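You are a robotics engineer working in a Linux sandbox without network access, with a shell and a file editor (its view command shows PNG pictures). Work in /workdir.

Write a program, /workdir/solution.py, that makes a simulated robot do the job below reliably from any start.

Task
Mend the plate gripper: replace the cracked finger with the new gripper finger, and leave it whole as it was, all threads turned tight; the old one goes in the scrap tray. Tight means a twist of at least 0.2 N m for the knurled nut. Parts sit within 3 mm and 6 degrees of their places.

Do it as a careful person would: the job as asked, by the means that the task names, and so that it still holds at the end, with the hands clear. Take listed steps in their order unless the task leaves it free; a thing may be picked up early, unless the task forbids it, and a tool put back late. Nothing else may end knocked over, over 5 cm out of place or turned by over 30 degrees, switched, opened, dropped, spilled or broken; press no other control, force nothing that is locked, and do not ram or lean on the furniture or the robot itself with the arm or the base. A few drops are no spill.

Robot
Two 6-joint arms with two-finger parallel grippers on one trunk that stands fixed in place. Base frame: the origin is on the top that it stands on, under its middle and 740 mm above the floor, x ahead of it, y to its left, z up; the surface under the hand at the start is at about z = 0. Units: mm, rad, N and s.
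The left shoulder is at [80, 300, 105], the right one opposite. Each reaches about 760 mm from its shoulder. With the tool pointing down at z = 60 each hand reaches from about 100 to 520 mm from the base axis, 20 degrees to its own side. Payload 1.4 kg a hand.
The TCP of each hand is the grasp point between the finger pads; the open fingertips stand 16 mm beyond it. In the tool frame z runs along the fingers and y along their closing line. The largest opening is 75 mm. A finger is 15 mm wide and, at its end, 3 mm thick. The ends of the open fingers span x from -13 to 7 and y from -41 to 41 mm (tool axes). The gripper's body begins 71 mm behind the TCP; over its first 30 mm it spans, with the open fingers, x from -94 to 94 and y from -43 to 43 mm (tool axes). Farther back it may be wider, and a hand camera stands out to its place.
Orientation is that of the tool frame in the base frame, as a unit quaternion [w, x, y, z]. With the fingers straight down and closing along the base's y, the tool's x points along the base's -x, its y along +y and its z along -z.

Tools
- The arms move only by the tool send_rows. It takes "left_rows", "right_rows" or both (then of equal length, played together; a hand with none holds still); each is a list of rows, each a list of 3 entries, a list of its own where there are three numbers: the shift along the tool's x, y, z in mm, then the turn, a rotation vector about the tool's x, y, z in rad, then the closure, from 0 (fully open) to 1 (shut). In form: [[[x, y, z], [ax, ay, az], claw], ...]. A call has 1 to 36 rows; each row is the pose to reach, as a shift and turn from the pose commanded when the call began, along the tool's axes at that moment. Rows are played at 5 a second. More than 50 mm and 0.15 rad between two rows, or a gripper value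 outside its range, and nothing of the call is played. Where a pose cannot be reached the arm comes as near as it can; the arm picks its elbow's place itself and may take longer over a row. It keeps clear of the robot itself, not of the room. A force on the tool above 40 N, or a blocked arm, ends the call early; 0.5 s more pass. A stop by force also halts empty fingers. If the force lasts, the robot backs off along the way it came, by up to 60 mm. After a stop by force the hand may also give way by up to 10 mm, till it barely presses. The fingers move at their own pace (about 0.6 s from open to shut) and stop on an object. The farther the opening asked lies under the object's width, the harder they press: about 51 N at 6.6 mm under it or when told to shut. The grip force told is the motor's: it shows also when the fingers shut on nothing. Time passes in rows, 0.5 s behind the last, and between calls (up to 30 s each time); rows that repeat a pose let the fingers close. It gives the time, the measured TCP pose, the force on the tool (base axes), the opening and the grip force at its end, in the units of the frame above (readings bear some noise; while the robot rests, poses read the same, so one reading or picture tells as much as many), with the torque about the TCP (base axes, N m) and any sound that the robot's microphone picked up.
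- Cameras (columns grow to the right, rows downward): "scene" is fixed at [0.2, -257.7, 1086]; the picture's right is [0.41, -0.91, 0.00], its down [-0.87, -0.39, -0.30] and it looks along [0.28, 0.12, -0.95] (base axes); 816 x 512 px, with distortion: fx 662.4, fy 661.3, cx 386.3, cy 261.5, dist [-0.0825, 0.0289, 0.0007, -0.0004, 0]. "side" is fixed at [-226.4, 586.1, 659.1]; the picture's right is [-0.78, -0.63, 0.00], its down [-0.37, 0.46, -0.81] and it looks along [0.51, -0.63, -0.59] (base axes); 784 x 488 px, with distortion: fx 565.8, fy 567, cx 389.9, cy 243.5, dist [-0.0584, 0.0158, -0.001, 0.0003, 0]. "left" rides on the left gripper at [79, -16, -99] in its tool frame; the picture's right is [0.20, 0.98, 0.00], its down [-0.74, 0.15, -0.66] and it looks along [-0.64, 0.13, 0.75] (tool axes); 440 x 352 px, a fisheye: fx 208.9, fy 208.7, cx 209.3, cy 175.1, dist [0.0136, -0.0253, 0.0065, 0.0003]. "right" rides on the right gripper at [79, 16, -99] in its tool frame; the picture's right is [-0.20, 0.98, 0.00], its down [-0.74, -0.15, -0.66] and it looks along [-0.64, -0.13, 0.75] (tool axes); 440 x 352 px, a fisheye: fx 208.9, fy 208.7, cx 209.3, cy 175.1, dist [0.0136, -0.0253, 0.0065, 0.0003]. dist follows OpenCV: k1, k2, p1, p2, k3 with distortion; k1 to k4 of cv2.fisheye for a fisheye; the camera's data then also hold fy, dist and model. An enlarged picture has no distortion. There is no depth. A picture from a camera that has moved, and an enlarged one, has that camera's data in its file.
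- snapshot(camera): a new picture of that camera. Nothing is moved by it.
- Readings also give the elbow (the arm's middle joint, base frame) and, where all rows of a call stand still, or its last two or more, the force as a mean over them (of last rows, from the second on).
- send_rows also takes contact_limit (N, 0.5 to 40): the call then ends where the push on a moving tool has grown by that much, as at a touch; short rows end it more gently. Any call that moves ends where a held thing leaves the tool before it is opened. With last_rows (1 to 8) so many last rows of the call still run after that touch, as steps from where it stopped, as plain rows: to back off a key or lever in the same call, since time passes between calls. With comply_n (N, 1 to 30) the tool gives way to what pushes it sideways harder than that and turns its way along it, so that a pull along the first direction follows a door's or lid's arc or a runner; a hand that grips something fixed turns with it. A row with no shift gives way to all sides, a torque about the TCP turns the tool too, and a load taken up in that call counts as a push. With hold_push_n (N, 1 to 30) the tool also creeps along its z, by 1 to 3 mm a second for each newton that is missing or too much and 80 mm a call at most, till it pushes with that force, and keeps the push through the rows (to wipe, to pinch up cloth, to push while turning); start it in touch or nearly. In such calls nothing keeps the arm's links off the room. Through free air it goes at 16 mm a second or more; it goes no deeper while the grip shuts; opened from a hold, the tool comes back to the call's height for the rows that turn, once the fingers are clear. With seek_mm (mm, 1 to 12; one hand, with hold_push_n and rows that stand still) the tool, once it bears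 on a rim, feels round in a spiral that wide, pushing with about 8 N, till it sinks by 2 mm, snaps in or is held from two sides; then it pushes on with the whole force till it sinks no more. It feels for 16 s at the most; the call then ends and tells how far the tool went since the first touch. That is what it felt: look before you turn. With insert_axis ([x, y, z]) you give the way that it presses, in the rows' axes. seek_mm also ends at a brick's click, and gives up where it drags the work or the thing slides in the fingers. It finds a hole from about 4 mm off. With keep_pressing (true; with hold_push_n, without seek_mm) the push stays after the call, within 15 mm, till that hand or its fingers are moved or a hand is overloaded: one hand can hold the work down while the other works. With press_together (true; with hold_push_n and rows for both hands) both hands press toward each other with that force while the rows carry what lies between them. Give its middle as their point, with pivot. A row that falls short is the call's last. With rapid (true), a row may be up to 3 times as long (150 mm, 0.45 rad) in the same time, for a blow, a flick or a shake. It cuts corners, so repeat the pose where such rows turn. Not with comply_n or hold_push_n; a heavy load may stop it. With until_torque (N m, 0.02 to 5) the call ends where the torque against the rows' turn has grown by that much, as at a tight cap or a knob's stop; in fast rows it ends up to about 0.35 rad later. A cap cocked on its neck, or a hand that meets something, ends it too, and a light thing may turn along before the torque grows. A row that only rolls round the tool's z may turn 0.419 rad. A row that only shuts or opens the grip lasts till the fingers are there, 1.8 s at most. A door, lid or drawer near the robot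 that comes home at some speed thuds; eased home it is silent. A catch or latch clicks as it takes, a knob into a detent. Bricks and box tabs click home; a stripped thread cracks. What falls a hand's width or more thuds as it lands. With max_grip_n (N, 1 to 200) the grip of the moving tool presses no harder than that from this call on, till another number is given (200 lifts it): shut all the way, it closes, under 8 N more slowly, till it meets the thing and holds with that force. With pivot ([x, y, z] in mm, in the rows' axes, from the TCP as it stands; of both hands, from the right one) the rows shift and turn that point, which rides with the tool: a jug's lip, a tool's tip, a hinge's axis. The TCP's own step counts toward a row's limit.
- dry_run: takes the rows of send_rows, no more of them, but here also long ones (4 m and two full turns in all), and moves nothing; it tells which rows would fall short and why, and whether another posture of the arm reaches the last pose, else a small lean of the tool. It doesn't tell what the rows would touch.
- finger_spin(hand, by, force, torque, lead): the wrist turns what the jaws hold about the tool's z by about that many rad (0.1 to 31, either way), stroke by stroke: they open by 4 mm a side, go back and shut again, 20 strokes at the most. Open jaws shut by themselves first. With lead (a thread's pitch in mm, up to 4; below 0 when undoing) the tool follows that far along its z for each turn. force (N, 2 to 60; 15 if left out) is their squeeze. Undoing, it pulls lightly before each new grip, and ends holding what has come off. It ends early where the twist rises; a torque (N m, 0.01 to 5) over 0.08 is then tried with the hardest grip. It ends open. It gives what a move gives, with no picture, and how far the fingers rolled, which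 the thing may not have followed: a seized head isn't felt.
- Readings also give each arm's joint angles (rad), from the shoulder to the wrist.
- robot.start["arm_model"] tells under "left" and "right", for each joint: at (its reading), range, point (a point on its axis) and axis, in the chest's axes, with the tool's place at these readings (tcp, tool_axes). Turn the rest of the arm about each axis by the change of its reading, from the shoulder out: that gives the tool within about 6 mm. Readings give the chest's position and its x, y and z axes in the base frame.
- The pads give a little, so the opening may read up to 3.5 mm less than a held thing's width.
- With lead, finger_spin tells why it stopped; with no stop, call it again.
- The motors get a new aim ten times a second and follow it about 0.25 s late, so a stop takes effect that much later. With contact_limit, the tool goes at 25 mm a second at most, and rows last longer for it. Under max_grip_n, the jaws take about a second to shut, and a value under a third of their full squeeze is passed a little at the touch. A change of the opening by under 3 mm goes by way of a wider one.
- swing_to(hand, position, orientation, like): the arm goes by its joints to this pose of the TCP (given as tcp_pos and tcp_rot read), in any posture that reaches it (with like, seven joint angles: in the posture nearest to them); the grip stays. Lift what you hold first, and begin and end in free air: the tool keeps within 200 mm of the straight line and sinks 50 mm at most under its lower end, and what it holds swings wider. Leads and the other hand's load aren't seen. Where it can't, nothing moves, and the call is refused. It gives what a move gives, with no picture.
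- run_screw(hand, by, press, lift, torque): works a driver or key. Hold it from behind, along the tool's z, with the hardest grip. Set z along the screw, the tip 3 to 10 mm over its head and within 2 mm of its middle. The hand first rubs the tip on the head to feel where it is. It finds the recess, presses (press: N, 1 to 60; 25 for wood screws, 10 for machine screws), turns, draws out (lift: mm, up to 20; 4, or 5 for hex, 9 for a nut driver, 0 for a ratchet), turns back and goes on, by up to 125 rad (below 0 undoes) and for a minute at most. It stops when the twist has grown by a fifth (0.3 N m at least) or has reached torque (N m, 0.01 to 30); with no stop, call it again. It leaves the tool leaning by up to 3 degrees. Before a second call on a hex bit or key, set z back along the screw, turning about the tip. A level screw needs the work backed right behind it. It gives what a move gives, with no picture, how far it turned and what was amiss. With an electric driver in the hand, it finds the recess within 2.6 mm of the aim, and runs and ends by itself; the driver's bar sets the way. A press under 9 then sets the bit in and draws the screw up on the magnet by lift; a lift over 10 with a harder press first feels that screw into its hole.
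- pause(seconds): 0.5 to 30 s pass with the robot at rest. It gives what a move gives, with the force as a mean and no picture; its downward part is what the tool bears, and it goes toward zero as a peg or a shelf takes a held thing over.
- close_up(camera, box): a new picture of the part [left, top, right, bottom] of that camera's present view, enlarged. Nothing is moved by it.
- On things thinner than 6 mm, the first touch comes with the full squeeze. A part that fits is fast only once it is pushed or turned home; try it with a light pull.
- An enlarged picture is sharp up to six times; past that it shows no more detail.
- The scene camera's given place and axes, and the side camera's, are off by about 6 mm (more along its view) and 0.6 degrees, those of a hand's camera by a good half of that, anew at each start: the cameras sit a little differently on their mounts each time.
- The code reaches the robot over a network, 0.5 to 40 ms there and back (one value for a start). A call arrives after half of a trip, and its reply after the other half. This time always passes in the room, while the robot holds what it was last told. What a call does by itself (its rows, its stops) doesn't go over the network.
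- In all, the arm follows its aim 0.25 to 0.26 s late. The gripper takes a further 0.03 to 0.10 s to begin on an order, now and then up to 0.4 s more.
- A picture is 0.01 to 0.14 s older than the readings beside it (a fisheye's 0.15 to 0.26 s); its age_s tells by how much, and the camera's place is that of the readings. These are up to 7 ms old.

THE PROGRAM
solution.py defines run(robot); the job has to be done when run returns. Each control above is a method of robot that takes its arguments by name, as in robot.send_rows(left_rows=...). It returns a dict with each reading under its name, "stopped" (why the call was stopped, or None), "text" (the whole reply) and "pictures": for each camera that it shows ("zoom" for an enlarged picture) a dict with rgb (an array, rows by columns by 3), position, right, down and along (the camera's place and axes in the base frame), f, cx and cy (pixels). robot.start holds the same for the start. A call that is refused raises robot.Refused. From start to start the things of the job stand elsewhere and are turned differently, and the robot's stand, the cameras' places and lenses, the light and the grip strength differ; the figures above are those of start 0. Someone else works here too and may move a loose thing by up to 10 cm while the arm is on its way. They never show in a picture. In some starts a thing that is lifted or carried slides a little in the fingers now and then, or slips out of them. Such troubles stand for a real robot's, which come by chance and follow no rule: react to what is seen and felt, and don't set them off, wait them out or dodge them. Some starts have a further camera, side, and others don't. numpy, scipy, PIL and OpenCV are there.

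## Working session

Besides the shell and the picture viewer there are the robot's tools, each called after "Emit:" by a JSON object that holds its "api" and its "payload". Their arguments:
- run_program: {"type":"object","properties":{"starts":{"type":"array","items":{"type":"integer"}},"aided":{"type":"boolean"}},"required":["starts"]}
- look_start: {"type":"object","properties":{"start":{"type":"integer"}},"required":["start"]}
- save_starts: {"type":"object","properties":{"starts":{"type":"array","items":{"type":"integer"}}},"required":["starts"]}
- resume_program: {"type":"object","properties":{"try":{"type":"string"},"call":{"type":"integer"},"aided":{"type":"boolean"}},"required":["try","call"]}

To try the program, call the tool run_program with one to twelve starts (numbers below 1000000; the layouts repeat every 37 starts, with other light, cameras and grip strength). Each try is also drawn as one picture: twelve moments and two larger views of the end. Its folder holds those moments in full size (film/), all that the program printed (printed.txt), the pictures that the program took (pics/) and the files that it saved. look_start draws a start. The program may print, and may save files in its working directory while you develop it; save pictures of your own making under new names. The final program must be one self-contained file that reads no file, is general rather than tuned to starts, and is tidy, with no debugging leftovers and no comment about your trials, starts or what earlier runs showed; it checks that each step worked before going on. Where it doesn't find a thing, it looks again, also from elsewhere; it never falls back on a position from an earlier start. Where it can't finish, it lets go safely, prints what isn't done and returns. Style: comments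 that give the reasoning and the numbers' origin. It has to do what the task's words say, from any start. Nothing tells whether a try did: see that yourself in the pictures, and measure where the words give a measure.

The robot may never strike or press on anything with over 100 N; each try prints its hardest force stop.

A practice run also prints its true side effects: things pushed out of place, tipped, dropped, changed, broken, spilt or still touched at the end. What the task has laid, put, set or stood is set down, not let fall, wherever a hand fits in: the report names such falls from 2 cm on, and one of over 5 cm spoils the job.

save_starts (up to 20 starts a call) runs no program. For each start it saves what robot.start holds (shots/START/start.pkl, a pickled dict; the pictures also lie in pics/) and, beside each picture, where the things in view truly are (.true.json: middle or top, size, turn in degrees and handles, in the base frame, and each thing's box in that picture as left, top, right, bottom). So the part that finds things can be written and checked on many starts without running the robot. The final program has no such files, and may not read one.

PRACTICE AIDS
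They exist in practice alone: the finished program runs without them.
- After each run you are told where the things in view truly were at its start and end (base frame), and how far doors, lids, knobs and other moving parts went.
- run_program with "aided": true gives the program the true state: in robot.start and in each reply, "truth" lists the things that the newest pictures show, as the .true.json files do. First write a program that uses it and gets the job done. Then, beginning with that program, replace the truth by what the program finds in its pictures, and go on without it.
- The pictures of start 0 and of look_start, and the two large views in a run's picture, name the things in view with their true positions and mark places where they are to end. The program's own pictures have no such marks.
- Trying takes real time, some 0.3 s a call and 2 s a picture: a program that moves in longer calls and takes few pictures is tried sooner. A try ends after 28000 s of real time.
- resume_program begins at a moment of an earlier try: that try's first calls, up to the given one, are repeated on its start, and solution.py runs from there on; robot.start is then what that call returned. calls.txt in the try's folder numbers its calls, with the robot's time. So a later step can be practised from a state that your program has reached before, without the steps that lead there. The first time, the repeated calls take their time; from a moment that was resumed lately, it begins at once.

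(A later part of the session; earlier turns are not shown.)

```bash
cd /workdir && cat src/c_models.py src/d_arm.py
```

```text
# ---------------------------------------------------------------- the things
# Sizes were measured by fitting these solids to pictures taken from all round; they hold to
# about 0.2 mm. Colours (top, side) are rough: only the way in which they change at an edge counts.

TABLE = (120, 142, 165)
STEEL = ((205, 198, 182), (140, 134, 120))
PLATE = ((140, 135, 120), (105, 100, 90))
RED = ((205, 62, 52), (140, 35, 28))
BLACK = ((30, 29, 27), (26, 25, 23))
KNOB = ((62, 60, 56), (38, 36, 34))
CASTING = ((68, 65, 60), (48, 46, 42))
RAIL = ((170, 165, 155), (80, 76, 70))
WHITE = ((248, 243, 230), (150, 146, 135))
YELLOW = ((225, 165, 30), (200, 145, 25))
BLUE = ((60, 115, 195), (35, 80, 160))
BROWN = ((165, 100, 68), (115, 65, 42))
PAPER = (235, 225, 200)
GRIPPER = ((42, 41, 40), (42, 41, 40))
DARK_LEVEL = 40  # added before ratios are taken, so that grain in dark parts doesn't count

SPAN = 116.0  # between the two studs
PIN = -22.0   # the locating pin, from its stud
FINGER_SEAT, CLAMP_SEAT, NUT_SEAT = 36.6, 47.3, 57.0  # heights of the parts' undersides
FINGER_THICK, CLAMP_THICK, NUT_HEIGHT = 10.7, 9.7, 17.4
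STUD_TOP, PIN_TOP = 70.0, 56.0
TRAY_FLOOR, REST_TOP = 4.0, 17.0
NUT_GRIP = 18.5


def prism(outline, z0, z1):
    return np.array([[x, y, z] for z in (z0, z1) for x, y in outline], float)


def box(x0, x1, y0, y1, z0, z1):
    return prism([(x0, y0), (x1, y0), (x1, y1), (x0, y1)], z0, z1)


def lathe(x, y, *rings, sides=16):
    """A round solid about (x, y), from (radius, height) pairs."""
    return np.array([[x + r * np.cos(a), y + r * np.sin(a), z] for r, z in rings
                     for a in np.arange(sides) * 2 * np.pi / sides])


def hole(x, radius, z, colour):
    """A hole is drawn as a dark spot."""
    return lathe(x, 0, (radius, z - 0.05), (radius, z + 0.02)), (colour, colour)


def rounded(x0, x1, y0, y1, z0, z1, r):
    """A box whose upright and upper edges are rounded."""
    centres = [(x1 - r, y1 - r), (x0 + r, y1 - r), (x0 + r, y0 + r), (x1 - r, y0 + r)]
    rings = [(r, z0)] + [(r * np.cos(e), z1 - r + r * np.sin(e)) for e in np.arange(4) * np.pi / 6]
    return np.array([[x + out * np.cos(a), y + out * np.sin(a), z] for out, z in rings
                     for k, (x, y) in enumerate(centres) for a in (2 * k + np.arange(3)) * np.pi / 4])


# Each loose part has its origin in its underside, on the stud's axis, and x away from the finger's tip.

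def finger_solids(body, pad):
    return [(prism([(11.4, -12.2), (11.4, 12.2), (-30, 12.2), (-40.2, 7.05), (-32.7, -11.95)], 0, FINGER_THICK), body),
            (prism([(-32.7, -11.95), (-40.2, 7.05), (-135, 7.05), (-135, -1.95), (-120, -8.9)], 0, FINGER_THICK), body),
            (box(-132, -98.1, 7.05, 10.9, 1.8, 9.4), pad),
            hole(0, 3.6, FINGER_THICK, (45, 38, 34)), hole(PIN, 3.6, FINGER_THICK, (45, 38, 34))]


def clamp_solids():
    return [(box(-32.7, 10.7, -12.6, 12.6, 0, CLAMP_THICK), RED),
            hole(0, 3.8, CLAMP_THICK, (70, 18, 15)), hole(PIN, 3.8, CLAMP_THICK, (70, 18, 15))]


def nut_solids():
    return [(lathe(0, 0, (12.9, 4.3), (12.9, 16.6), (12.2, NUT_HEIGHT), sides=24), KNOB),
            (lathe(0, 0, (8, 0), (8, 4.3)), KNOB), hole(0, 3.2, NUT_HEIGHT, (18, 17, 16))]


def lifted(solids, height):
    return [(corners + [0, 0, height], colours) for corners, colours in solids]


def unit_solids():
    """All that stays on the plate gripper. Its origin is on the table, under the stud of the
    side to be mended; x points to the motor and y to the other stud."""
    def across(x0, x1, y, z0, z1):
        return box(x0, x1, y, SPAN - y, z0, z1)

    both = [(box(-33.7, 13.3, -13.65, 13.65, 27.5, FINGER_SEAT), BLACK),
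            (lathe(-93.1, -21.95, (4, 6.8), (4, 7)), WHITE)]
    sound = (lifted(finger_solids(WHITE, BLUE), FINGER_SEAT) + lifted(clamp_solids(), CLAMP_SEAT)
             + lifted(nut_solids(), NUT_SEAT))
    pins = [(lathe(x, 0, (3, FINGER_SEAT), (3, top - 1.3), (1.8, top), sides=12), STEEL)
            for x, top in ((0, STUD_TOP), (PIN, PIN_TOP))]
    return both + pins + [(corners * [1, -1, 1] + [0, SPAN, 0], colours) for corners, colours in both + sound] + [
        (across(-123, 153.6, -31.8, 0, 6.8), PLATE), (across(-116.2, -103.95, -27.1, 6.8, 35.2), WHITE),
        (across(-23.2, 30.6, -20.95, 6.8, 19.1), CASTING), (across(-20.2, -13.1, -18.3, 19.1, 26), RAIL),
        (across(-0.05, 6.95, -18.3, 19.1, 26), RAIL), (rounded(30.8, 112.8, 14, SPAN - 14, 8.8, 62, 5.1), YELLOW),
        (across(141.2, 150.3, 8.8, 6.8, 74.9), (PLATE[0], (80, 76, 68)))]


def rest_solids():
    return [(box(-75, 75, -30, 30, 0, 4.8), STEEL)] + [
        (box(x - 4, x + 4, -30, 30, 4.8, REST_TOP), STEEL) for x in (-47.5, 47.5)]


def tray_solids():
    return [(box(-92, 92, -52, 52, 0, TRAY_FLOOR), RED)] + [
        (corners * side, RED) for side in ([1, 1, 1], [-1, -1, 1])
        for corners in (box(-92, 92, 52, 55, 0, 30), box(92, 95, -52, 52, 0, 30))]


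def leaflet_solids():
    """An A3 board that leans back on a stand; x points away from the reader."""
    board = [[x, y, z] for x, z in ((-94, 2), (-91, 0), (50, 267), (53, 265)) for y in (-210, 210)]
    stand = [[x, y, z] for x, z in ((-88, 0), (96, 0), (30, 215)) for y in (-150, 150)]
    return [(np.array(board, float), (PAPER, PAPER)), (np.array(stand, float), (TABLE, TABLE))]


def robot_solids():
    """The foot of the robot's post and the plates that its arms stand on, in the base frame."""
    return [(lathe(0, 0, (42, 0), (42, 30)), PLATE), (lathe(0, 0, (25, 30), (25, 300)), GRIPPER)] + [
        solid for y in (-300, 300) for solid in ((box(25, 97, y - 100, y + 100, 0, 12), PLATE),
                                                 (lathe(60, y, (45, 0), (45, 150)), GRIPPER))]


def jaw_solids(opening):
    """The robot's own two jaws, in tool axes."""
    kink = [[7.85, -0.3, -13.4], [7.85, 6.85, -13.4], [-16.9, 0, -1], [-16.9, 4.85, -1]]
    tip = [[7.55, 0, 13.8], [7.55, 2.2, 13.8], [-3.5, 0, 14.25], [-3.5, 1.6, 14.25]]
    root = [[7.45, 1.75, -55], [7.45, 24.45, -55], [14.85, 1.75, -67], [14.85, 19.6, -67]]
    back = [[-65.5, y, z] for y in (3.1, 17.6) for z in (-57, -67)]
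    return [((np.array(corners) + [0, opening / 2, 0]) * [1, side, 1], GRIPPER)
            for side in (1, -1) for corners in (tip + kink, kink + root + back)]


PALM = [(box(-75, 20, -50, 50, -100, -69), GRIPPER)]


def body_solids(eye):
    """The gripper's body as the task gives it, and its camera, at eye, on a stalk."""
    camera = np.vstack([box(-17, 17, -17, 17, -17, 17) + eye, [[0, 0, -190]]])
    return [(box(-94, 22, -50, 50, -190, -71), GRIPPER), (camera, GRIPPER)]


# ---------------------------------------------------------------- an arm

# How far each joint stays behind its aim on account of friction, going up and going down (rad).
# These are means over long free moves; each arm refines them as it goes.
FRICTION = np.array([[0.006, 0.020, 0.013, 0.014, 0.016, 0.014],
                     [-0.006, -0.021, -0.021, -0.014, -0.015, -0.013]])
JOINTS = [0, 1, 3, 4, 5, 6]  # the third of the seven readings is no joint on this arm
LEVER = np.array([1, 1, 1, 150, 150, 150])  # weighs a turn as the shift that it makes 150 mm away
ROW = np.array([42, 0.135])  # a row may be 50 mm and 0.15 rad long


class Arm:
    """Moves one hand to true poses, although its joints rub and its readings are off.

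    Friction: every joint is aimed beyond its goal by as much as it stays behind.
    Readings: the true pose is that of the joints plus an offset each, on a base that is
    shifted a little. A Kalman filter learns these twelve numbers from the hand's camera.
    """

    def __init__(self, robot, side):
        self.robot, self.side = robot, side
        model, chest = robot.start["arm_model"][side], np.array(robot.start["chest position"])
        self.zero = np.array(model["at"])[JOINTS]
        self.points = np.array(model["point"])[JOINTS] + chest
        self.axes = unit(np.array(model["axis"])[JOINTS])
        self.zero_tool = pose(model["tcp"] + chest, Rotation.from_matrix(np.array(model["tool_axes"]).T).as_matrix())
        self.base = self.points[0] * [1, 1, 0]
        # Room at the stops for the friction's lead; the elbow is straight at 0.24 and is kept bent.
        self.low, self.high = np.array(model["range"])[JOINTS].T + [[0.035], [-0.035]]
        self.low[2] = 0.55
        self.friction = FRICTION.copy()
        self.error = np.zeros(12)
        self.doubt = np.diag(np.r_[[0.04] * 6, 12, 12, 2, 0.005, 0.005, 0.015] ** 2)
        self.claw, self.load, self.calibrated = 0.0, None, False
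        self.read(robot.start)
        self.aim = None  # the joint angles of the commanded pose
        self.lens = View(robot.start["pictures"][side])
        self.eye = inv(self.read_tool) @ self.lens.pose  # the camera's pose in tool axes
        self.body = Shape(body_solids(self.eye[:3, 3]), 12).points
        self.jaw = Shape(jaw_solids(0)[:2], 5).points

    # -- kinematics

    def links(self, q):
        """The tool's pose at joint angles q, with a point on each joint's axis and the axes."""
        T, points, axes = np.eye(4), [], []
        for point, axis, angle in zip(self.points, self.axes, q - self.zero):
            points.append(apply(T, point))
            axes.append(T[:3, :3] @ axis)
            R = cv2.Rodrigues(axis * angle)[0]
            T = T @ pose(point - R @ point, R)
        return T @ self.zero_tool, np.array(points), np.array(axes)

    def jacobian(self, q):
        T, points, axes = self.links(q)
        return np.c_[np.cross(axes, T[:3, 3] - points), axes].T

    def tool(self, q=None):
        """The true pose of the tool, at the present readings or at q."""
        return nudge(self.error[6:]) @ self.links((self.q if q is None else q) + self.error[:6])[0]

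    def camera(self):
        return self.tool() @ self.eye

    def height(self):
        return self.tool()[2, 3]

    def bearing(self, point):
        return np.arctan2(point[1] - self.base[1], point[0] - self.base[0])

    def distance(self, point):
        return norm((point - self.base)[:2])

    def solids(self):
        """A rough hull of the arm as it stands, to tell what it hides."""
        T, points, _ = self.links(self.q)
        cube = box(-45, 45, -45, 45, -45, 45)
        return [(np.vstack([a + cube, b + cube]), WHITE) for a, b in zip(points[1:], points[2:])] + [
            (apply(T, corners), colours) for corners, colours in body_solids(self.eye[:3, 3]) + jaw_solids(self.opening)]

    def hull(self, opening):
        """Points on the edges of the hand, in tool axes."""
        jaw = self.jaw + [0, opening / 2, 0]
        return np.vstack([jaw, jaw * [1, -1, 1], self.body])

    def joints(self, T, near=None, lean=False):
        """Readings at which the tool truly has pose T, or None where there are none.
        With lean, the tool may tilt as far as the reach needs."""
        if near is None:  # the first joint sets the bearing, and the last one takes it out of the yaw
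            bearing = self.bearing(T[:3, 3])
            near = np.r_[bearing, self.zero[1:5], wrapped(bearing - heading(T) + np.pi)]
        goal = inv(nudge(self.error[6:])) @ T
        weight = np.array([1, 1, 1, 3, 3, 150]) if lean else LEVER
        fit = least_squares(lambda q: weight * gap(goal, self.links(q + self.error[:6])[0]),
                            np.clip(near, self.low + 1e-6, self.high - 1e-6),
                            lambda q: weight[:, None] * self.jacobian(q + self.error[:6]),
                            bounds=(self.low, self.high), xtol=1e-4, ftol=1e-3, max_nfev=30)
        return fit.x if norm(fit.fun[[0, 1, 2, 5]] if lean else fit.fun) < (2 if lean else 0.3) else None

    def between(self, a, b, step):
        """Joint angles from a to b, in steps that move the hand by about that many mm."""
        n = int(norm(LEVER * (self.jacobian((a + b) / 2) @ (b - a))) / step) + 1
        return [a + (b - a) * (i + 1) / n for i in range(n)]

    def read(self, reply):
        """Takes in a reply. The joints read to 0.1 degree only; the tool's pose refines them."""
        side = self.side
        self.read_tool = pose(reply[side + "_tcp_pos"],
                              Rotation.from_quat(np.roll(reply[side + "_tcp_rot"], -1)).as_matrix())
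        q = np.array(reply[side + "_joint angles"])[JOINTS]
        weight = 1 / np.array([0.12] * 3 + [0.001] * 3)
        A = np.vstack([weight[:, None] * self.jacobian(q), np.eye(6) / 0.0006])
        b = np.r_[weight * gap(self.links(q)[0], self.read_tool), np.zeros(6)]
        self.q = q + np.linalg.lstsq(A, b, rcond=None)[0]
        self.opening = reply[side + "_gripper_width"]
        self.torque = np.array(reply[side + "_torque"]) @ self.read_tool[:3, 2]  # about the tool's z

    def learn(self, tool, noise):
        """Takes in a true pose of the tool that was seen, with its covariance (base axes)."""
        # The gears have about 0.2 degree of play, so a part of each offset is new every time.
        self.doubt[:6, :6] += np.eye(6) * 0.003 ** 2
        now = self.tool()
        H = np.c_[self.jacobian(self.q + self.error[:6]), np.eye(6)]
        H[:3, 9:] = np.cross(np.eye(3), now[:3, 3]).T
        gain = self.doubt @ H.T @ inv(H @ self.doubt @ H.T + noise)
        self.error += gain @ gap(now, tool)
        self.doubt -= gain @ H @ self.doubt

    # -- motion

    def anchor(self):
        """Rows count from the commanded pose, which no reading tells: this sets it to the present one."""
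        self.aim = np.clip(self.q, self.low, self.high)
        T = self.links(self.aim)[0]
        self.read(self.robot.swing_to(hand=self.side, position=T[:3, 3].tolist(),
                                      orientation=np.roll(Rotation.from_matrix(T[:3, :3]).as_quat(), 1).tolist()))

    def send(self, aims, hold=1, **options):
        """Plays a list of joint aims as rows; gives the reason where they were stopped."""
        if self.aim is None:
            self.anchor()
        longest = ROW * (3 if options.get("rapid") else 1)
        poses, last = [], self.aim
        for aim in aims:
            step = gap(self.links(last)[0], self.links(aim)[0])
            n = int(max([norm(step[:3]), norm(step[3:])] / longest)) + 1
            poses += [last + (aim - last) * (i + 1) / n for i in range(n)]
            last = aim
        poses += [last] * hold
        stopped = None
        while poses and not stopped:
            part, poses = poses[:36], poses[36:]
            back = inv(self.links(self.aim)[0])
            steps = [twist(back @ self.links(q)[0]) for q in part]
            rows = [[s[:3].tolist(), s[3:].tolist(), self.claw] for s in steps]
            reply = self.robot.send_rows(**{self.side + "_rows": rows}, **options)
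            self.read(reply)
            self.aim = part[-1]
            stopped = reply["stopped"] or ("out of reach" if "out of reach" in reply["text"] else None)
        if stopped:
            self.anchor()
        if self.load and self.opening < self.held_width - 3.5:  # more than the pads give
            thing = self.load
            thing.T, thing.holder, self.load = thing.where(), None, None
            raise Lost(thing)
        return stopped

    def follow(self, path, hold=1, **options):
        """Goes through joint angles, each joint aimed ahead by its friction in the way that it goes."""
        aims, last, self.way = [], self.q, np.zeros(6)
        for q in path:
            moving = np.abs(q - last) > 0.0004
            self.way = np.where(moving, np.sign(q - last), self.way)
            lead = np.select([self.way > 0, self.way < 0], self.friction, self.friction.mean(0))
            if not aims:  # take up the friction first, so that all joints set off together
                aims.append(last + lead)
            aims.append(q + lead)
            last = np.where(moving, q, last)
        return self.send(aims, hold, **options)

    def through(self, poses, lean=False):
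        """Joint angles for poses that follow on from the present one."""
        path = [self.q]
        for T in poses:
            q = self.joints(T, path[-1], lean)
            path.append(self.joints(T, path[-1], True) if q is None else q)
            if path[-1] is None:
                raise Trouble("a place is out of the %s arm's reach" % self.side)
        return path[1:]

    def go(self, goal, speed=60, hold=1):
        """Goes along the straight line to a pose, at that many mm a second."""
        start = self.tool()
        step = gap(start, goal)
        n = int(max(norm(step[:3]) / (speed * 0.2), norm(step[3:]) / 0.11)) + 1
        return self.follow(self.through([moved(start, step * (i + 1) / n) for i in range(n)]), hold)

    def settle(self, goal, tolerance=0.5, tries=4):
        """Brings the tool to rest on a pose nearby, in free air."""
        target = self.through([goal])
        for _ in range(tries):
            off = gap(self.tool(), goal)
            if norm(off[:3]) < tolerance and norm(off[3:]) < 0.015 * tolerance:
                break
            before = self.q
            if self.follow(target):
                break
            for j in np.flatnonzero(self.way):
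                row, lag = int(self.way[j] < 0), self.aim[j] - self.q[j]
                if (self.q - before)[j] * self.way[j] > 0.001 or abs(lag) > abs(self.friction[row, j]):
                    self.friction[row, j] += 0.8 * (lag - self.friction[row, j])
            self.friction = np.clip(self.friction / FRICTION, 0.4, 1.6) * FRICTION

    def relax(self):
        """Stops pushing, so that the hand stays where it is when it lets go."""
        self.send([self.q], 0)

    def grip(self, opening):
        """Sets the jaws, with the arm at rest."""
        self.claw = float(np.clip(1 - opening / 75, 0, 1))
        self.send([], 3)
```

```bash
cd /workdir && cat src/e_eyes.py src/f_plan.py
```

```text
# ---------------------------------------------------------------- looking

def spots(view, camera, colour, size):
    """The pixels round which a patch of that colour, about size mm wide, is likeliest.
    Light and glare change how far a colour lies from the table's, but hardly in which direction."""
    def tone(rgb):
        logs = np.log(np.asarray(rgb, np.float32) + DARK_LEVEL)
        return logs - 0.75 * logs.mean(-1, keepdims=True)  # brightness counts less than hue

    uv = view.pixels(apply(inv(camera), TABLE_GRID))
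    columns, rows = uv[view.shows(uv)].astype(int).T
    way = tone(colour) - tone(TABLE)
    seen = (tone(view.rgb) - tone(np.median(view.rgb[rows, columns], axis=0))) / norm(way)
    along = seen @ unit(way)
    like = np.maximum(np.minimum(along, 1) - norm(seen - along[..., None] * unit(way), axis=-1), 0)
    return peaks(like, size * view.f / camera[2, 3])


def peaks(picture, size):
    soft = cv2.GaussianBlur(picture, (0, 0), max(0.8, size / 3))
    width = 2 * int(max(size / 2, 4)) + 1
    rows, columns = np.nonzero((soft >= cv2.dilate(soft, np.ones((width, width)))) & (soft > 0.03))
    return np.c_[columns, rows][np.argsort(-soft[rows, columns])]


def on_level(view, camera, uv, height):
    """Where the ray of a pixel meets a level plane; camera is the camera's true pose."""
    ray = camera[:3, :3] @ view.rays(uv)[0]
    return camera[:3, 3] + ray * (height - camera[2, 3]) / min(ray[2], -1e-3)


# The part of the table that the arms can work on.
TABLE_GRID = np.array([[x, y, 0] for x in range(80, 561, 20) for y in range(-480, 481, 20)], float)


class Thing:
    """A shape with its pose in the base frame, or in the tool's while a hand holds it.
    margin is the room to leave for what is not known of its place."""

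    def __init__(self, name, solids, spacing, margin=0.0):
        self.name, self.solids, self.shape, self.margin = name, solids, Shape(solids, spacing), margin
        self.T, self.holder = None, None

    def where(self):
        return self.T if self.holder is None else self.holder.tool() @ self.T

    def centre(self):
        return apply(self.where(), self.shape.middle)


class Part(Thing):
    """A thing that sits at height seat on the stud. grips are the tool's poses on it, best
    first, and width is what the jaws then hold."""

    def __init__(self, name, solids, seat, width, grips):
        super().__init__(name, solids, 2.0)
        self.seat, self.width, self.grips = seat, width, grips
        self.opening = width + 18


def side_grips(x, y, heights):
    """Across a flat part, from either end; a leaning tool reaches farther out."""
    return [downward((x, y, z), yaw, pitch) for pitch in (0, 0.25, -0.25, 0.5) for z in heights for yaw in (0, np.pi)]


class Bench:
    """What is known of the things on the table, and the ways of finding out more."""

    def __init__(self, robot):
        self.robot = robot
        self.arms = [Arm(robot, "right"), Arm(robot, "left")]
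        self.unit = Thing("plate gripper", unit_solids(), 3.0)
        self.rest = Thing("spares rest", rest_solids(), 3.0, 1)
        self.tray = Thing("scrap tray", tray_solids(), 4.0, 2)
        self.leaflet = Thing("leaflet", leaflet_solids(), 12.0, 12)
        self.fixtures = Thing("robot", robot_solids(), 50.0, 15)
        self.fixtures.T = np.eye(4)
        # The jaws' tips are 14 mm beyond the TCP: they stay 4.5 mm above the nut's underside and 2 mm
        # above the clamp's. A finger pivots in the jaws unless it is held at its centre of mass;
        # it is held deep in them where there is room below it.
        self.nut = Part("knurled nut", nut_solids(), NUT_SEAT, 25,
                        [downward((0, 0, NUT_GRIP), yaw) for yaw in np.arange(12) * np.pi / 6])
        self.clamp = Part("clamp", clamp_solids(), CLAMP_SEAT, 25, side_grips(PIN / 2, 0, [16.2]))
        finger_grips = side_grips(-57.5, -2, [8.4, 16.2])
        self.old = Part("cracked finger", finger_solids(STEEL, BROWN), FINGER_SEAT, 18, finger_grips)
        self.new = Part("new finger", finger_solids(WHITE, BLUE), FINGER_SEAT, 18, finger_grips)
        self.things = [self.unit, self.rest, self.tray, self.leaflet, self.fixtures,
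                       self.nut, self.clamp, self.old, self.new]
        self.scene = View(robot.start["pictures"]["scene"])
        self.overhead = self.scene.pose  # the scene camera's true pose

    def seat(self, part):
        return self.unit.T @ flat(0, 0, part.seat)

    def on_stud(self, T):
        return norm((T - self.unit.T)[:2, 3]) < 5 and FINGER_SEAT - 5 < T[2, 3] < STUD_TOP + 5

    def seated(self, part):
        """Is it on its stud and its pin, and down? The nut is round, so its yaw doesn't count."""
        off = twist(inv(self.seat(part)) @ part.where())
        return norm(off[:2]) < 2.5 and off[2] < 2 and (tilt(part.where()) if part is self.nut else norm(off[3:])) < 0.07

    def around(self, camera, subject, arm=None):
        """What may hide the subject or lie behind it, in the axes of an arm's camera or the scene's."""
        back = inv(camera)
        others = [(t.shape, back @ t.where()) for t in self.things if t is not subject and t.T is not None]
        if arm:
            return others + [(Shape(jaw_solids(arm.opening) + PALM, 500), inv(arm.eye))]
        return others + [(Shape(a.solids(), 500), back) for a in self.arms]

    def picture(self, camera):
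        return View(self.robot.snapshot(camera=camera)["pictures"][camera])

    def enlarged(self, points, arm=None):
        """An enlarged picture of some points, given in the axes of an arm's camera or the scene's."""
        lens = arm.lens if arm else self.scene
        size, uv = np.array(lens.rgb.shape[1::-1]), lens.pixels(points)
        low = np.clip(uv.min(0) - 20, 0, size - 70)
        box = np.r_[low, np.clip(uv.max(0) + 20, low + 70, size)].astype(int).tolist()
        picture = self.robot.close_up(camera=arm.side if arm else "scene", box=box)["pictures"]["zoom"]
        # Pixels finer than 0.4 mm would only show what the solids leave out, such as the nut's knurls.
        return View(picture, (2.5 if arm else 1.5) * points[:, 2].mean())

    # -- with the scene camera

    def hunt(self, thing, shape, point, stances, reach):
        """The best fit of a shape within reach mm of a point, at any yaw. A stance is its pose about that point."""
        back = inv(self.overhead)
        radius = norm(apply(stances[0], shape.corners)[:, :2], axis=1).max()
        view = self.enlarged(apply(back, point + lathe(0, 0, (radius + reach / 2, 0))))
        n = int(np.pi * radius * view.f / (4.5 * norm(apply(back, point)))) + 1  # its ends are within 4.5 px of a guess
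        guesses = [back @ flat(*point, 2 * np.pi * k / n) @ stance for stance in stances for k in range(n)]
        # The camera's given place is off by about 8 mm and 0.01 rad until the plate gripper has been seen.
        spread = [20, 20, 8, 0.01, 0.01, 0.2] if thing is self.unit else [20, 20, 2, 0.01, 0.01, 0.2]
        return best_fit(view, shape, guesses, back @ pose(point), reach, spread,
                        self.around(self.overhead, thing), self.overhead[2, :3])

    def search(self, thing, colour, size, mark, reach, shape=None):
        """Finds a thing that stands on the table by a patch of colour, size mm wide, at its point mark."""
        view = self.picture("scene")
        others, best, tried = self.around(self.overhead, thing), None, 0
        for uv in spots(view, self.overhead, colour, size):
            point = on_level(view, self.overhead, uv, mark[2])
            hidden = np.isfinite(cast(others, view.rays(uv), self.overhead[2, :3])[0][0])
            if hidden or norm((TABLE_GRID - point)[:, :2], axis=1).min() > 150:
                continue
            fit, tried = self.hunt(thing, shape or thing.shape, point, [pose(-np.array(mark))], reach), tried + 1
            if fit and fit.share > 0.5 and fit.count > 50 and (best is None or fit.share > best.share):
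                best = fit
            if tried == 5 or best and best.share > 0.6:
                break
        if best:
            T = self.overhead @ best.T
            thing.T = flat(*T[:2, 3], 0, heading(T))
            if thing is self.unit:
                self.overhead = thing.T @ inv(best.T)
        return best is not None

    def find_unit(self):
        whole = sum((lifted(part.solids, part.seat) for part in (self.old, self.clamp, self.nut)), self.unit.solids)
        return self.search(self.unit, YELLOW[0], 80, (72, SPAN / 2, 62), 30, Shape(whole, 10))

    def find_leaflet(self):
        return self.search(self.leaflet, PAPER, 250, (-20, 0, 135), 150)

    def find_tray(self):
        return self.search(self.tray, RED[0], 110, (0, 0, 15), 40)

    def find_spare(self):
        if self.search(self.rest, WHITE[0], 60, (0, 0, 5), 45):
            fit = self.hunt(self.new, self.new.shape, self.rest.T[:3, 3] + [0, 0, REST_TOP],
                            [flat(-self.new.shape.middle[0], 0, 0)], 10)
            if fit and fit.share > 0.4:
                self.new.T = self.overhead @ fit.T
                return True
        return False

    # -- with a hand's camera

    def calibrate_eye(self, arm):
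        """Finds the hand camera's place on its mount from the outline of the open jaws."""
        given = inv(arm.eye)
        view = self.enlarged(apply(given, [[0, -45, -25], [0, 45, -25], [-30, 0, 0], [30, 0, 20]]), arm)
        jaws, palm = Shape(jaw_solids(75), 2), [(Shape(PALM, 500), given)]
        guess = slide(Outline(view, jaws, given, palm, -given[:3, 2]), given, 0.06)
        fit = Fit([view], jaws, guess, given, [3.5] * 3 + [0.006] * 3, np.eye(4), palm, -given[:3, 2])
        if fit.share > 0.5:
            arm.eye = inv(fit.T)
        return fit.share > 0.5

    def locate(self, arm, close_views):
        """Corrects the arm's pose by the plate gripper, which is screwed down and level."""
        camera = arm.camera()
        prior = inv(camera) @ self.unit.T
        others, up = self.around(camera, self.unit, arm), prior[:3, 2]
        if len(Outline(arm.lens, self.unit.shape, prior, others, up).points) < 200:
            return False
        view = self.picture(arm.side)
        outline = Outline(view, self.unit.shape, prior, others, up)
        # An arm's readings are up to 6 degrees off at first, and under 2 once it has seen the unit.
        searches = [(0.04,)] * arm.calibrated + [(0.16, (-0.08, 0, 0.08), (0.93, 1, 1.07))]
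        for search in searches:
            fit = Fit([view] + close_views, self.unit.shape, slide(outline, prior, *search), prior,
                      [20] * 3 + [0.1] * 3, prior, others, up)
            if fit.share > 0.55:
                tool = self.unit.T @ inv(fit.T) @ inv(arm.eye)
                G = adjoint(pose(-tool[:3, 3]) @ self.unit.T)
                arm.learn(tool, G @ inv(fit.info + np.eye(6) * 1e-3) @ G.T + np.diag([0.1] * 3 + [0.001] * 3) ** 2)
                return True
        return False

    def measure(self, arm, thing, view):
        """Fits a thing to the hand's picture, near where it is thought to lie or to be held."""
        camera = arm.camera()
        T, prior = inv(camera) @ thing.where(), None
        # The picture tells little of a small part's distance, so what is known besides has to fix that.
        if thing.holder:  # it may have slid a little along the pads or pivoted between them
            frame, prior = inv(arm.eye) @ nudge([0, 0, 0, np.pi / 2, 0, 0]), inv(arm.eye) @ thing.held
            spread = [0.7, 0.7, 1, 0.03, 0.03, 0.03] if thing is self.nut else [2, 2, 1.5, 0.04, 0.04, 0.15]
        elif self.on_stud(thing.T):
            frame, prior, spread = T, T, [0.6, 0.6, 4, 0.03, 0.03, 0.05]
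        else:
            frame, spread = inv(camera) @ pose(thing.centre()), [8, 8, 1, 0.02, 0.02, 0.15]
        step = 3 / norm(np.ptp(thing.shape.corners, axis=0) / 2)  # moves its ends by 3 mm
        turns = [0] if thing is self.nut else range(-4, 5)
        guesses = [frame @ flat(0, 0, 0, k * step) @ inv(frame) @ T for k in turns]
        fit = best_fit(view, thing.shape, guesses, frame, 12, spread, self.around(camera, thing, arm), camera[2, :3], prior)
        if fit is None or fit.share < 0.4:
            return False
        thing.T = (arm.eye if thing.holder else camera) @ fit.T
        return True

    def look(self, arm, thing=None):
        """Sets an arm, and a thing, right by the hand's camera; tells whether that or else the unit was seen."""
        arm.read(self.robot.pause(seconds=0.5))  # the arm creeps on by up to 2 mm after a move
        views = [self.enlarged(apply(inv(arm.camera()) @ thing.where(), thing.shape.corners), arm)] if thing else []
        located = self.locate(arm, views)
        return self.measure(arm, thing, views[0]) if thing else located


# ---------------------------------------------------------------- getting about

HOVER = 30  # a hand looks from this far above its work: the jaws' tips then clear a part by 10 mm or more
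FLOAT = 10  # a deep grip's tips touch the ground 6 mm before the part does
# What a plan leaves unused of each joint's range, for corrections by the camera (rad).
SPARE_RANGE = np.array([0.05, 0.05, 0.1, 0.02, 0.05, 0.15])


class Planner(Bench):
    """Chooses grips, places and routes that keep the hand clear of everything."""

    def room(self, points, besides=None):
        """How far some points keep from the things that stand about, up to 50 mm; the table doesn't count."""
        return min(t.shape.room(apply(inv(t.T), points), 50 + t.margin) - t.margin for t in self.things
                   if t.T is not None and t.holder is None and t is not besides)

    def clear(self, arm, tool, opening, part):
        """Can the hand be there, on that part, with its joints and its jaws free?"""
        outward = unit((tool[:3, 3] - arm.base)[:2]) @ tool[:2, 2]
        # A quick test first: upright, the tool reaches 450 mm from the arm's base; leaning, 350 mm a rad more.
        if (arm.distance(tool[:3, 3]) > 460 + 400 * outward
                or abs(wrapped(arm.bearing(tool[:3, 3]) - heading(tool) + np.pi)) > 2.2):
            return False
        q, points = arm.joints(tool), apply(tool, arm.hull(opening))
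        return (q is not None and (np.minimum(q - arm.low, arm.high - q) > SPARE_RANGE).all()
                and min(points[:, 2].min(), self.room(points, part)) > 1)

    def serves(self, arm, part, grip, T):
        """Can that arm hold the part so at pose T, and lift it straight off?"""
        return all(self.clear(arm, raised(T @ grip, height), part.opening, part) for height in (0, self.lift_off(T)))

    def lift_off(self, T):
        """How far a part at pose T has to rise to be free of the stud or the ground."""
        return STUD_TOP + 5 - T[2, 3] if self.on_stud(T) else 15

    def free_places(self, part, near, yaws):
        """Poses on the bare table with 35 mm all round for the jaws, nearest first."""
        for point in TABLE_GRID[np.argsort(norm((TABLE_GRID - near)[:, :2], axis=1))]:
            if self.room(point[None] + [0, 0, 3], part) > 45:
                for yaw in yaws:
                    T = flat(*point, yaw) @ flat(*-part.shape.middle[:2], 0)
                    if self.room(apply(T, part.shape.points), part) > 35:
                        yield T

    def options(self, part):
        """All ways of holding a part: the best grips first, each with the nearer arm first."""
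        arms = sorted(self.arms, key=lambda arm: arm.distance(self.unit.T[:3, 3]))
        return [(arm, grip) for grip in part.grips for arm in arms]

    def plan(self, part, goals, float_by):
        """An arm, a grip and the pose to take the part to: a goal, or else a place on the table from
        which another grip or the other arm gets it there. The jaws may let go float_by above a goal."""
        def reaching(options, T, height=0):
            return (option for option in options if self.serves(option[0], part, option[1], raised(T, height)))

        givers = [(part.holder, inv(part.T))] if part.holder else list(reaching(self.options(part), part.T))
        if not givers:
            raise Trouble("no hand gets at the %s" % part.name)
        for giver in givers:
            for goal in goals:
                if any(reaching([giver], goal, float_by)):
                    return giver + (goal, True)
        takers = [option for option in self.options(part) if any(any(reaching([option], goal, float_by)) for goal in goals)]
        between = (part.centre() + apply(goals[0], part.shape.middle)) / 2
        yaws = heading(part.where()) + np.array([0, 1, -1, 2, -2, 3, -3, 4, -4, 5, -5, 6]) * np.pi / 6
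        for place in self.free_places(part, between, yaws) if takers else ():
            giver = next(reaching(givers, place, FLOAT), None)
            if giver and any(reaching(takers, place)):
                return giver + (place, False)
        raise Trouble("no way was found to carry the %s" % part.name)

    def route(self, arm, goal):
        """Joint angles of the lowest free way to a pose: up, across and down, and where
        something tall is in the way, round it with the arm drawn in."""
        points = arm.hull(arm.opening)
        if arm.load:
            points = np.vstack([points, apply(arm.load.T, arm.load.shape.points[::3])])
        # Friction lets a moving hand stray by some 8 mm, and an arm that has not seen the unit is 15 mm off.
        need = 14 if arm.calibrated else 28

        def drawn_in(T):
            return pose(-unit((T[:3, 3] - arm.base) * [1, 1, 0]) * max(arm.distance(T[:3, 3]) - 220, 0)) @ T

        def free(q):
            placed = apply(arm.tool(q), points)
            return min(placed[:, 2].min(), self.room(placed)) > need

        start, last = arm.tool(), arm.joints(goal)
        last = arm.joints(goal, lean=True) if last is None else last
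        for detour in (False, True) if last is not None else ():
            for height in np.arange(min(start[2, 3], goal[2, 3]), 190, 10):
                ends = [raised(T, max(height - T[2, 3], 0)) for T in (start, goal)]
                poses = [ends[0]] + [drawn_in(T) for T in ends] * detour + [ends[1]]
                corners = [arm.joints(T, near, True) for T, near in zip(poses, [arm.q, arm.q, last, last][::1 if detour else 3])]
                if all(q is not None and free(q) for q in corners) and all(
                        free(q) for a, b in zip(corners, corners[1:]) for q in arm.between(a, b, 20)):
                    return corners + [last]
        return None

    def travel(self, arm, goal):
        corners = self.route(arm, goal)
        if corners is None:
            raise Trouble("the %s hand has no free way" % arm.side)
        # The arm follows 0.25 s late: it is given a row more at each corner, so as not to cut it.
        path = [q for a, b in zip([arm.q] + corners, corners) for q in arm.between(a, b, 24 if arm.load else 36) + [b]]
        if arm.follow(path):
            raise Trouble("the %s arm was stopped on its way" % arm.side)

    def park(self, arm):
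        """Swings an arm out to its own side, where it hides nothing and leaves the other one room."""
        for bearing in np.sign(arm.base[1]) * np.array([1.4, 1.0, 0.6]):
            goal = flat(*arm.base, bearing) @ downward((220, 0, 130))
            if norm(gap(arm.tool(), goal)[:3]) < 30:
                return
            if self.route(arm, goal):
                return self.travel(arm, goal)
        raise Trouble("the %s arm can't get out of the way" % arm.side)

    def use(self, arm):
        """Makes way for an arm. The first time, it finds out how its camera and its joints are off."""
        for other in self.arms:
            if other is not arm:
                self.park(other)
        bearing = arm.bearing(self.unit.T[:3, 3])
        reach = np.clip(arm.distance(self.unit.T[:3, 3]) - 30, 220, 330)
        eye_known = arm.calibrated
        for aside, back in ((0, 0), (0.25, 30), (-0.25, 30), (0, 70)):
            if arm.calibrated:
                return
            eye_known = eye_known or self.calibrate_eye(arm)
            self.travel(arm, flat(*arm.base, bearing + aside) @ downward((reach - back, 0, 135), -2 * aside))
            arm.calibrated = eye_known and self.look(arm)
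        if not arm.calibrated:
            raise Trouble("the %s hand's camera doesn't find the plate gripper" % arm.side)

    def survey(self):
        """Finds everything with the scene camera, the arms first drawn in and then swung aside."""
        for arm in self.arms:
            arm.go(flat(*arm.base, arm.bearing(arm.tool()[:3, 3])) @ downward((220, 0, 135)), 150)
        self.find_unit()
        self.find_leaflet()
        for arm in self.arms:
            self.park(arm)
        if self.unit.T is None and not self.find_unit():
            raise Trouble("the plate gripper was not found")
        for part in (self.nut, self.clamp, self.old):
            part.T = self.seat(part)
        if self.leaflet.T is None:
            self.find_leaflet()
        for find, thing in ((self.find_tray, self.tray), (self.find_spare, self.new)):
            if not (find() or find()):
                raise Trouble("the %s was not found" % thing.name)
```

```bash
cd /workdir && cat w/y2.py w/devhook.py w/y1.py; ls runs | tail -5; ls runs/024_start16; cat runs/024_start16/*.txt | head -0
```

```text
def run(robot):
    b=Job(robot); b.survey(); dump(b,'s0.pkl')
    b.undo_nut(); dump(b,'s1.pkl')
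    b.set_aside(b.nut); dump(b,'s2.pkl')
    b.set_aside(b.clamp); dump(b,'s3.pkl')
    b.scrap(); dump(b,'s4.pkl')
    b.put_on(b.new); dump(b,'s5.pkl')
    b.put_on(b.clamp); dump(b,'s6.pkl')
    arm=b.put_on(b.nut); dump(b,'s7.pkl')
    b.do_up_nut(arm); dump(b,'s8.pkl')

# ======== dev hooks (not part of the final program)
import pickle as _pk, time as _time, traceback as _tb, sys as _sys
np.set_printoptions(linewidth=200,suppress=True,precision=2)
_N=[0]; _LOG=[]; _QUIET=[False]; _TRUE={}; _B=[None]
def _overlay(fit,scale=1.5):
    ims=[];k=0
    for o in fit.outlines:
        im=cv2.resize(o.view.rgb[...,::-1],None,fx=scale,fy=scale,interpolation=cv2.INTER_CUBIC)
        for p,g in zip(o.view.pixels(apply(fit.T,o.points)),fit.good[k:k+len(o.points)]):
            cv2.circle(im,tuple(np.round(((p+.5)*scale-.5)*16).astype(int)),14,(0,255,0) if g else (255,0,255),-1,cv2.LINE_AA,4)
        k+=len(o.points); ims.append(im)
    return ims[0]
def _show(fit,prior):
    _N[0]+=1
    if fit is None: print('   fit none'); return
    f=_sys._getframe(2); th=f.f_locals.get('thing'); d=twist(inv(prior)@fit.T) if prior is not None else np.zeros(6)
    print(f'   fit{_N[0]:03d} [{len(_LOG)-1}] {f.f_code.co_name} {th.name if th else ""} {fit.share:.2f}/{fit.count} d',d[:3].round(1),np.degrees(d[3:]).round(1))
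    if fit.outlines and fit.count: cv2.imwrite(f'fit{_N[0]:03d}.jpg',_overlay(fit))
_fit0=Fit.__init__
def _fit(self,views,shape,T,prior,*a,**k):
    _fit0(self,views,shape,T,prior,*a,**k)
    if not _QUIET[0]: _show(self,prior)
Fit.__init__=_fit
_best0=best_fit
def best_fit(view,shape,guesses,*a,**k):
    _QUIET[0]=True
    try: fit=_best0(view,shape,guesses,*a,**k)
    finally: _QUIET[0]=False
    _show(fit,guesses[len(guesses)//2] if len(guesses)<16 else None); return fit
def last(): return _LOG[-1][2]
def tr(name):
    b=_B[0]; out=[]
    for t in _TRUE.get('all',[]):
        if name in t['name'] and 'centre' in t: out.append((t['centre'],t['yaw'],t.get('tilt')))
    return out
def dump(b,name):
    rb=b.robot; b.robot=None
    for a in b.arms: a.robot=None
    st=dict(arms=[{k:v for k,v in a.__dict__.items() if k not in('lens','load')} for a in b.arms],things=[(t.T,None if t.holder is None else t.holder.side) for t in b.things],start=rb.start,overhead=b.overhead,
            extra={k:v for k,v in b.__dict__.items() if isinstance(v,(np.ndarray,float,int,tuple))})
    _pk.dump(st,open(name,'wb'))
    b.robot=rb
    for a in b.arms: a.robot=rb
    print('dumped',name,'at call',len(_LOG)-1+_B[1] if len(_B)>1 else len(_LOG)-1,'t',rb.clock)
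def restore(robot,name,cls):
    d=_pk.load(open(name,'rb')); robot.start=d['start']; b=cls(robot); b.__dict__.update(d['extra'])
    for a,s in zip(b.arms,d['arms']): a.__dict__.update(s); a.robot=robot
    for t,(T,h) in zip(b.things,d['things']):
        t.T=T; t.holder=None if h is None else [a for a in b.arms if a.side==h][0]
        if h: t.holder.load=t
    return b
_init0=Bench.__init__
def _init(self,robot): _init0(self,robot); _B[0]=self
Bench.__init__=_init
_CAL=[]; _learn0=Arm.learn; _follow0=Arm.follow
def _learn(self,tool,noise):
    _CAL.append(('see',self.side,self.q.copy(),tool,noise,self.opening,None if self.load is None else self.load.name)); _learn0(self,tool,noise)
def _follow(self,path,*a,**k):
    try: return _follow0(self,path,*a,**k)
    finally: _CAL.append(('go',self.side,np.array(path),self.q.copy(),self.aim.copy()))
Arm.learn=_learn; Arm.follow=_follow
class _Rec:
    def __init__(s,robot): s._r=robot; s.start=robot.start; s.Refused=robot.Refused; _LOG.append(('start',{},robot.start)); s.clock=0; _TRUE['all']=robot.start.get('truth',[])
    def __getattr__(s,n):
        def call(**k):
            try: r=getattr(s._r,n)(**k)
            except s.Refused as e:
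                print('   REFUSED',n,e); _LOG.append((n,k,('refused',str(e)))); raise
            _LOG.append((n,k,r)); s.clock=r.get('clock',s.clock)
            if r.get('truth'): _TRUE['all']=r['truth']
            if n not in('snapshot','close_up','dry_run'):
                extra=[l[:200] for l in r['text'].split('\n') if not l.startswith(('clock','left_','right_','chest','left joints','right joints'))]
                if extra or r['stopped']: print(f'   [{len(_LOG)-1} {n} t={s.clock}]',r['stopped'],extra)
            return r
        return call
_run0=run
def run(robot):
    t=_time.process_time()
    try: _run0(_Rec(robot))
    finally:
        _pk.dump(_CAL,open('cal.pkl','wb'))
        print('calls',len(_LOG)-1,'cpu %.0f'%(_time.process_time()-t))
        _pk.dump([(n,k,({a:b for a,b in r.items() if a!='pictures' or n!='send_rows'} if isinstance(r,dict) else r)) for n,k,r in _LOG],open('log.pkl','wb'))

def truths(L):
    d={}
    for x in L:
        if 'centre' not in x: continue
        T=flat(*x['centre'][:2],0,np.radians(x['yaw']+90)); n=x['name']
        if n=='gripper finger':
            if x['centre'][2]>30: continue
            n='new finger'; T=T@flat(61.5,0,17)
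        if n=='cracked finger': n='plate gripper'; T=T@flat(61,0,0)
        d[n]=T
    return d
def run(robot):
    b=Planner(robot); b.survey()
    d=truths(list(robot.start['truth'])+list(_TRUE['all'])); W=d['plate gripper']@inv(b.unit.T)
    print('t',robot.clock,'ERR',[(t.name[-4:],int(norm((e:=twist(inv(d[t.name])@(W if t is not b.unit else np.eye(4))@t.T))[:2])),int(np.degrees(e[5]))) if t.T is not None and t.name in d else None for t in (b.unit,b.leaflet,b.tray,b.rest,b.new)])
    dump(b,'survey.pkl')
022_start33
023_start33
024_start16
025_start16
026_start16
cal.pkl
calls.txt
film
film.png
fit001.jpg
fit002.jpg
fit003.jpg
fit004.jpg
fit005.jpg
fit006.jpg
fit007.jpg
fit008.jpg
fit009.jpg
fit010.jpg
fit011.jpg
fit012.jpg
fit013.jpg
fit014.jpg
fit015.jpg
fit016.jpg
fit017.jpg
fit018.jpg
fit019.jpg
fit020.jpg
fit021.jpg
fit022.jpg
fit023.jpg
fit024.jpg
fit025.jpg
fit026.jpg
fit027.jpg
fit028.jpg
fit029.jpg
fit030.jpg
fit031.jpg
fit032.jpg
fit033.jpg
fit034.jpg
fit035.jpg
fit036.jpg
fit037.jpg
fit038.jpg
fit039.jpg
fit040.jpg
fit041.jpg
fit042.jpg
fit043.jpg
fit044.jpg
fit045.jpg
fit046.jpg
fit047.jpg
fit048.jpg
fit049.jpg
fit050.jpg
fit051.jpg
fit052.jpg
fit053.jpg
fit054.jpg
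fit055.jpg
fit056.jpg
fit057.jpg
fit058.jpg
fit059.jpg
fit060.jpg
fit061.jpg
fit062.jpg
fit063.jpg
fit064.jpg
fit065.jpg
fit066.jpg
fit067.jpg
fit068.jpg
fit069.jpg
fit070.jpg
fit071.jpg
fit072.jpg
fit073.jpg
fit074.jpg
fit075.jpg
fit076.jpg
fit077.jpg
fit078.jpg
log.pkl
pics
printed.txt
s0.pkl
s1.pkl
s2.pkl
s3.pkl
s4.pkl
s5.pkl
s6.pkl
s7.pkl
s8.pkl
solution.py
```

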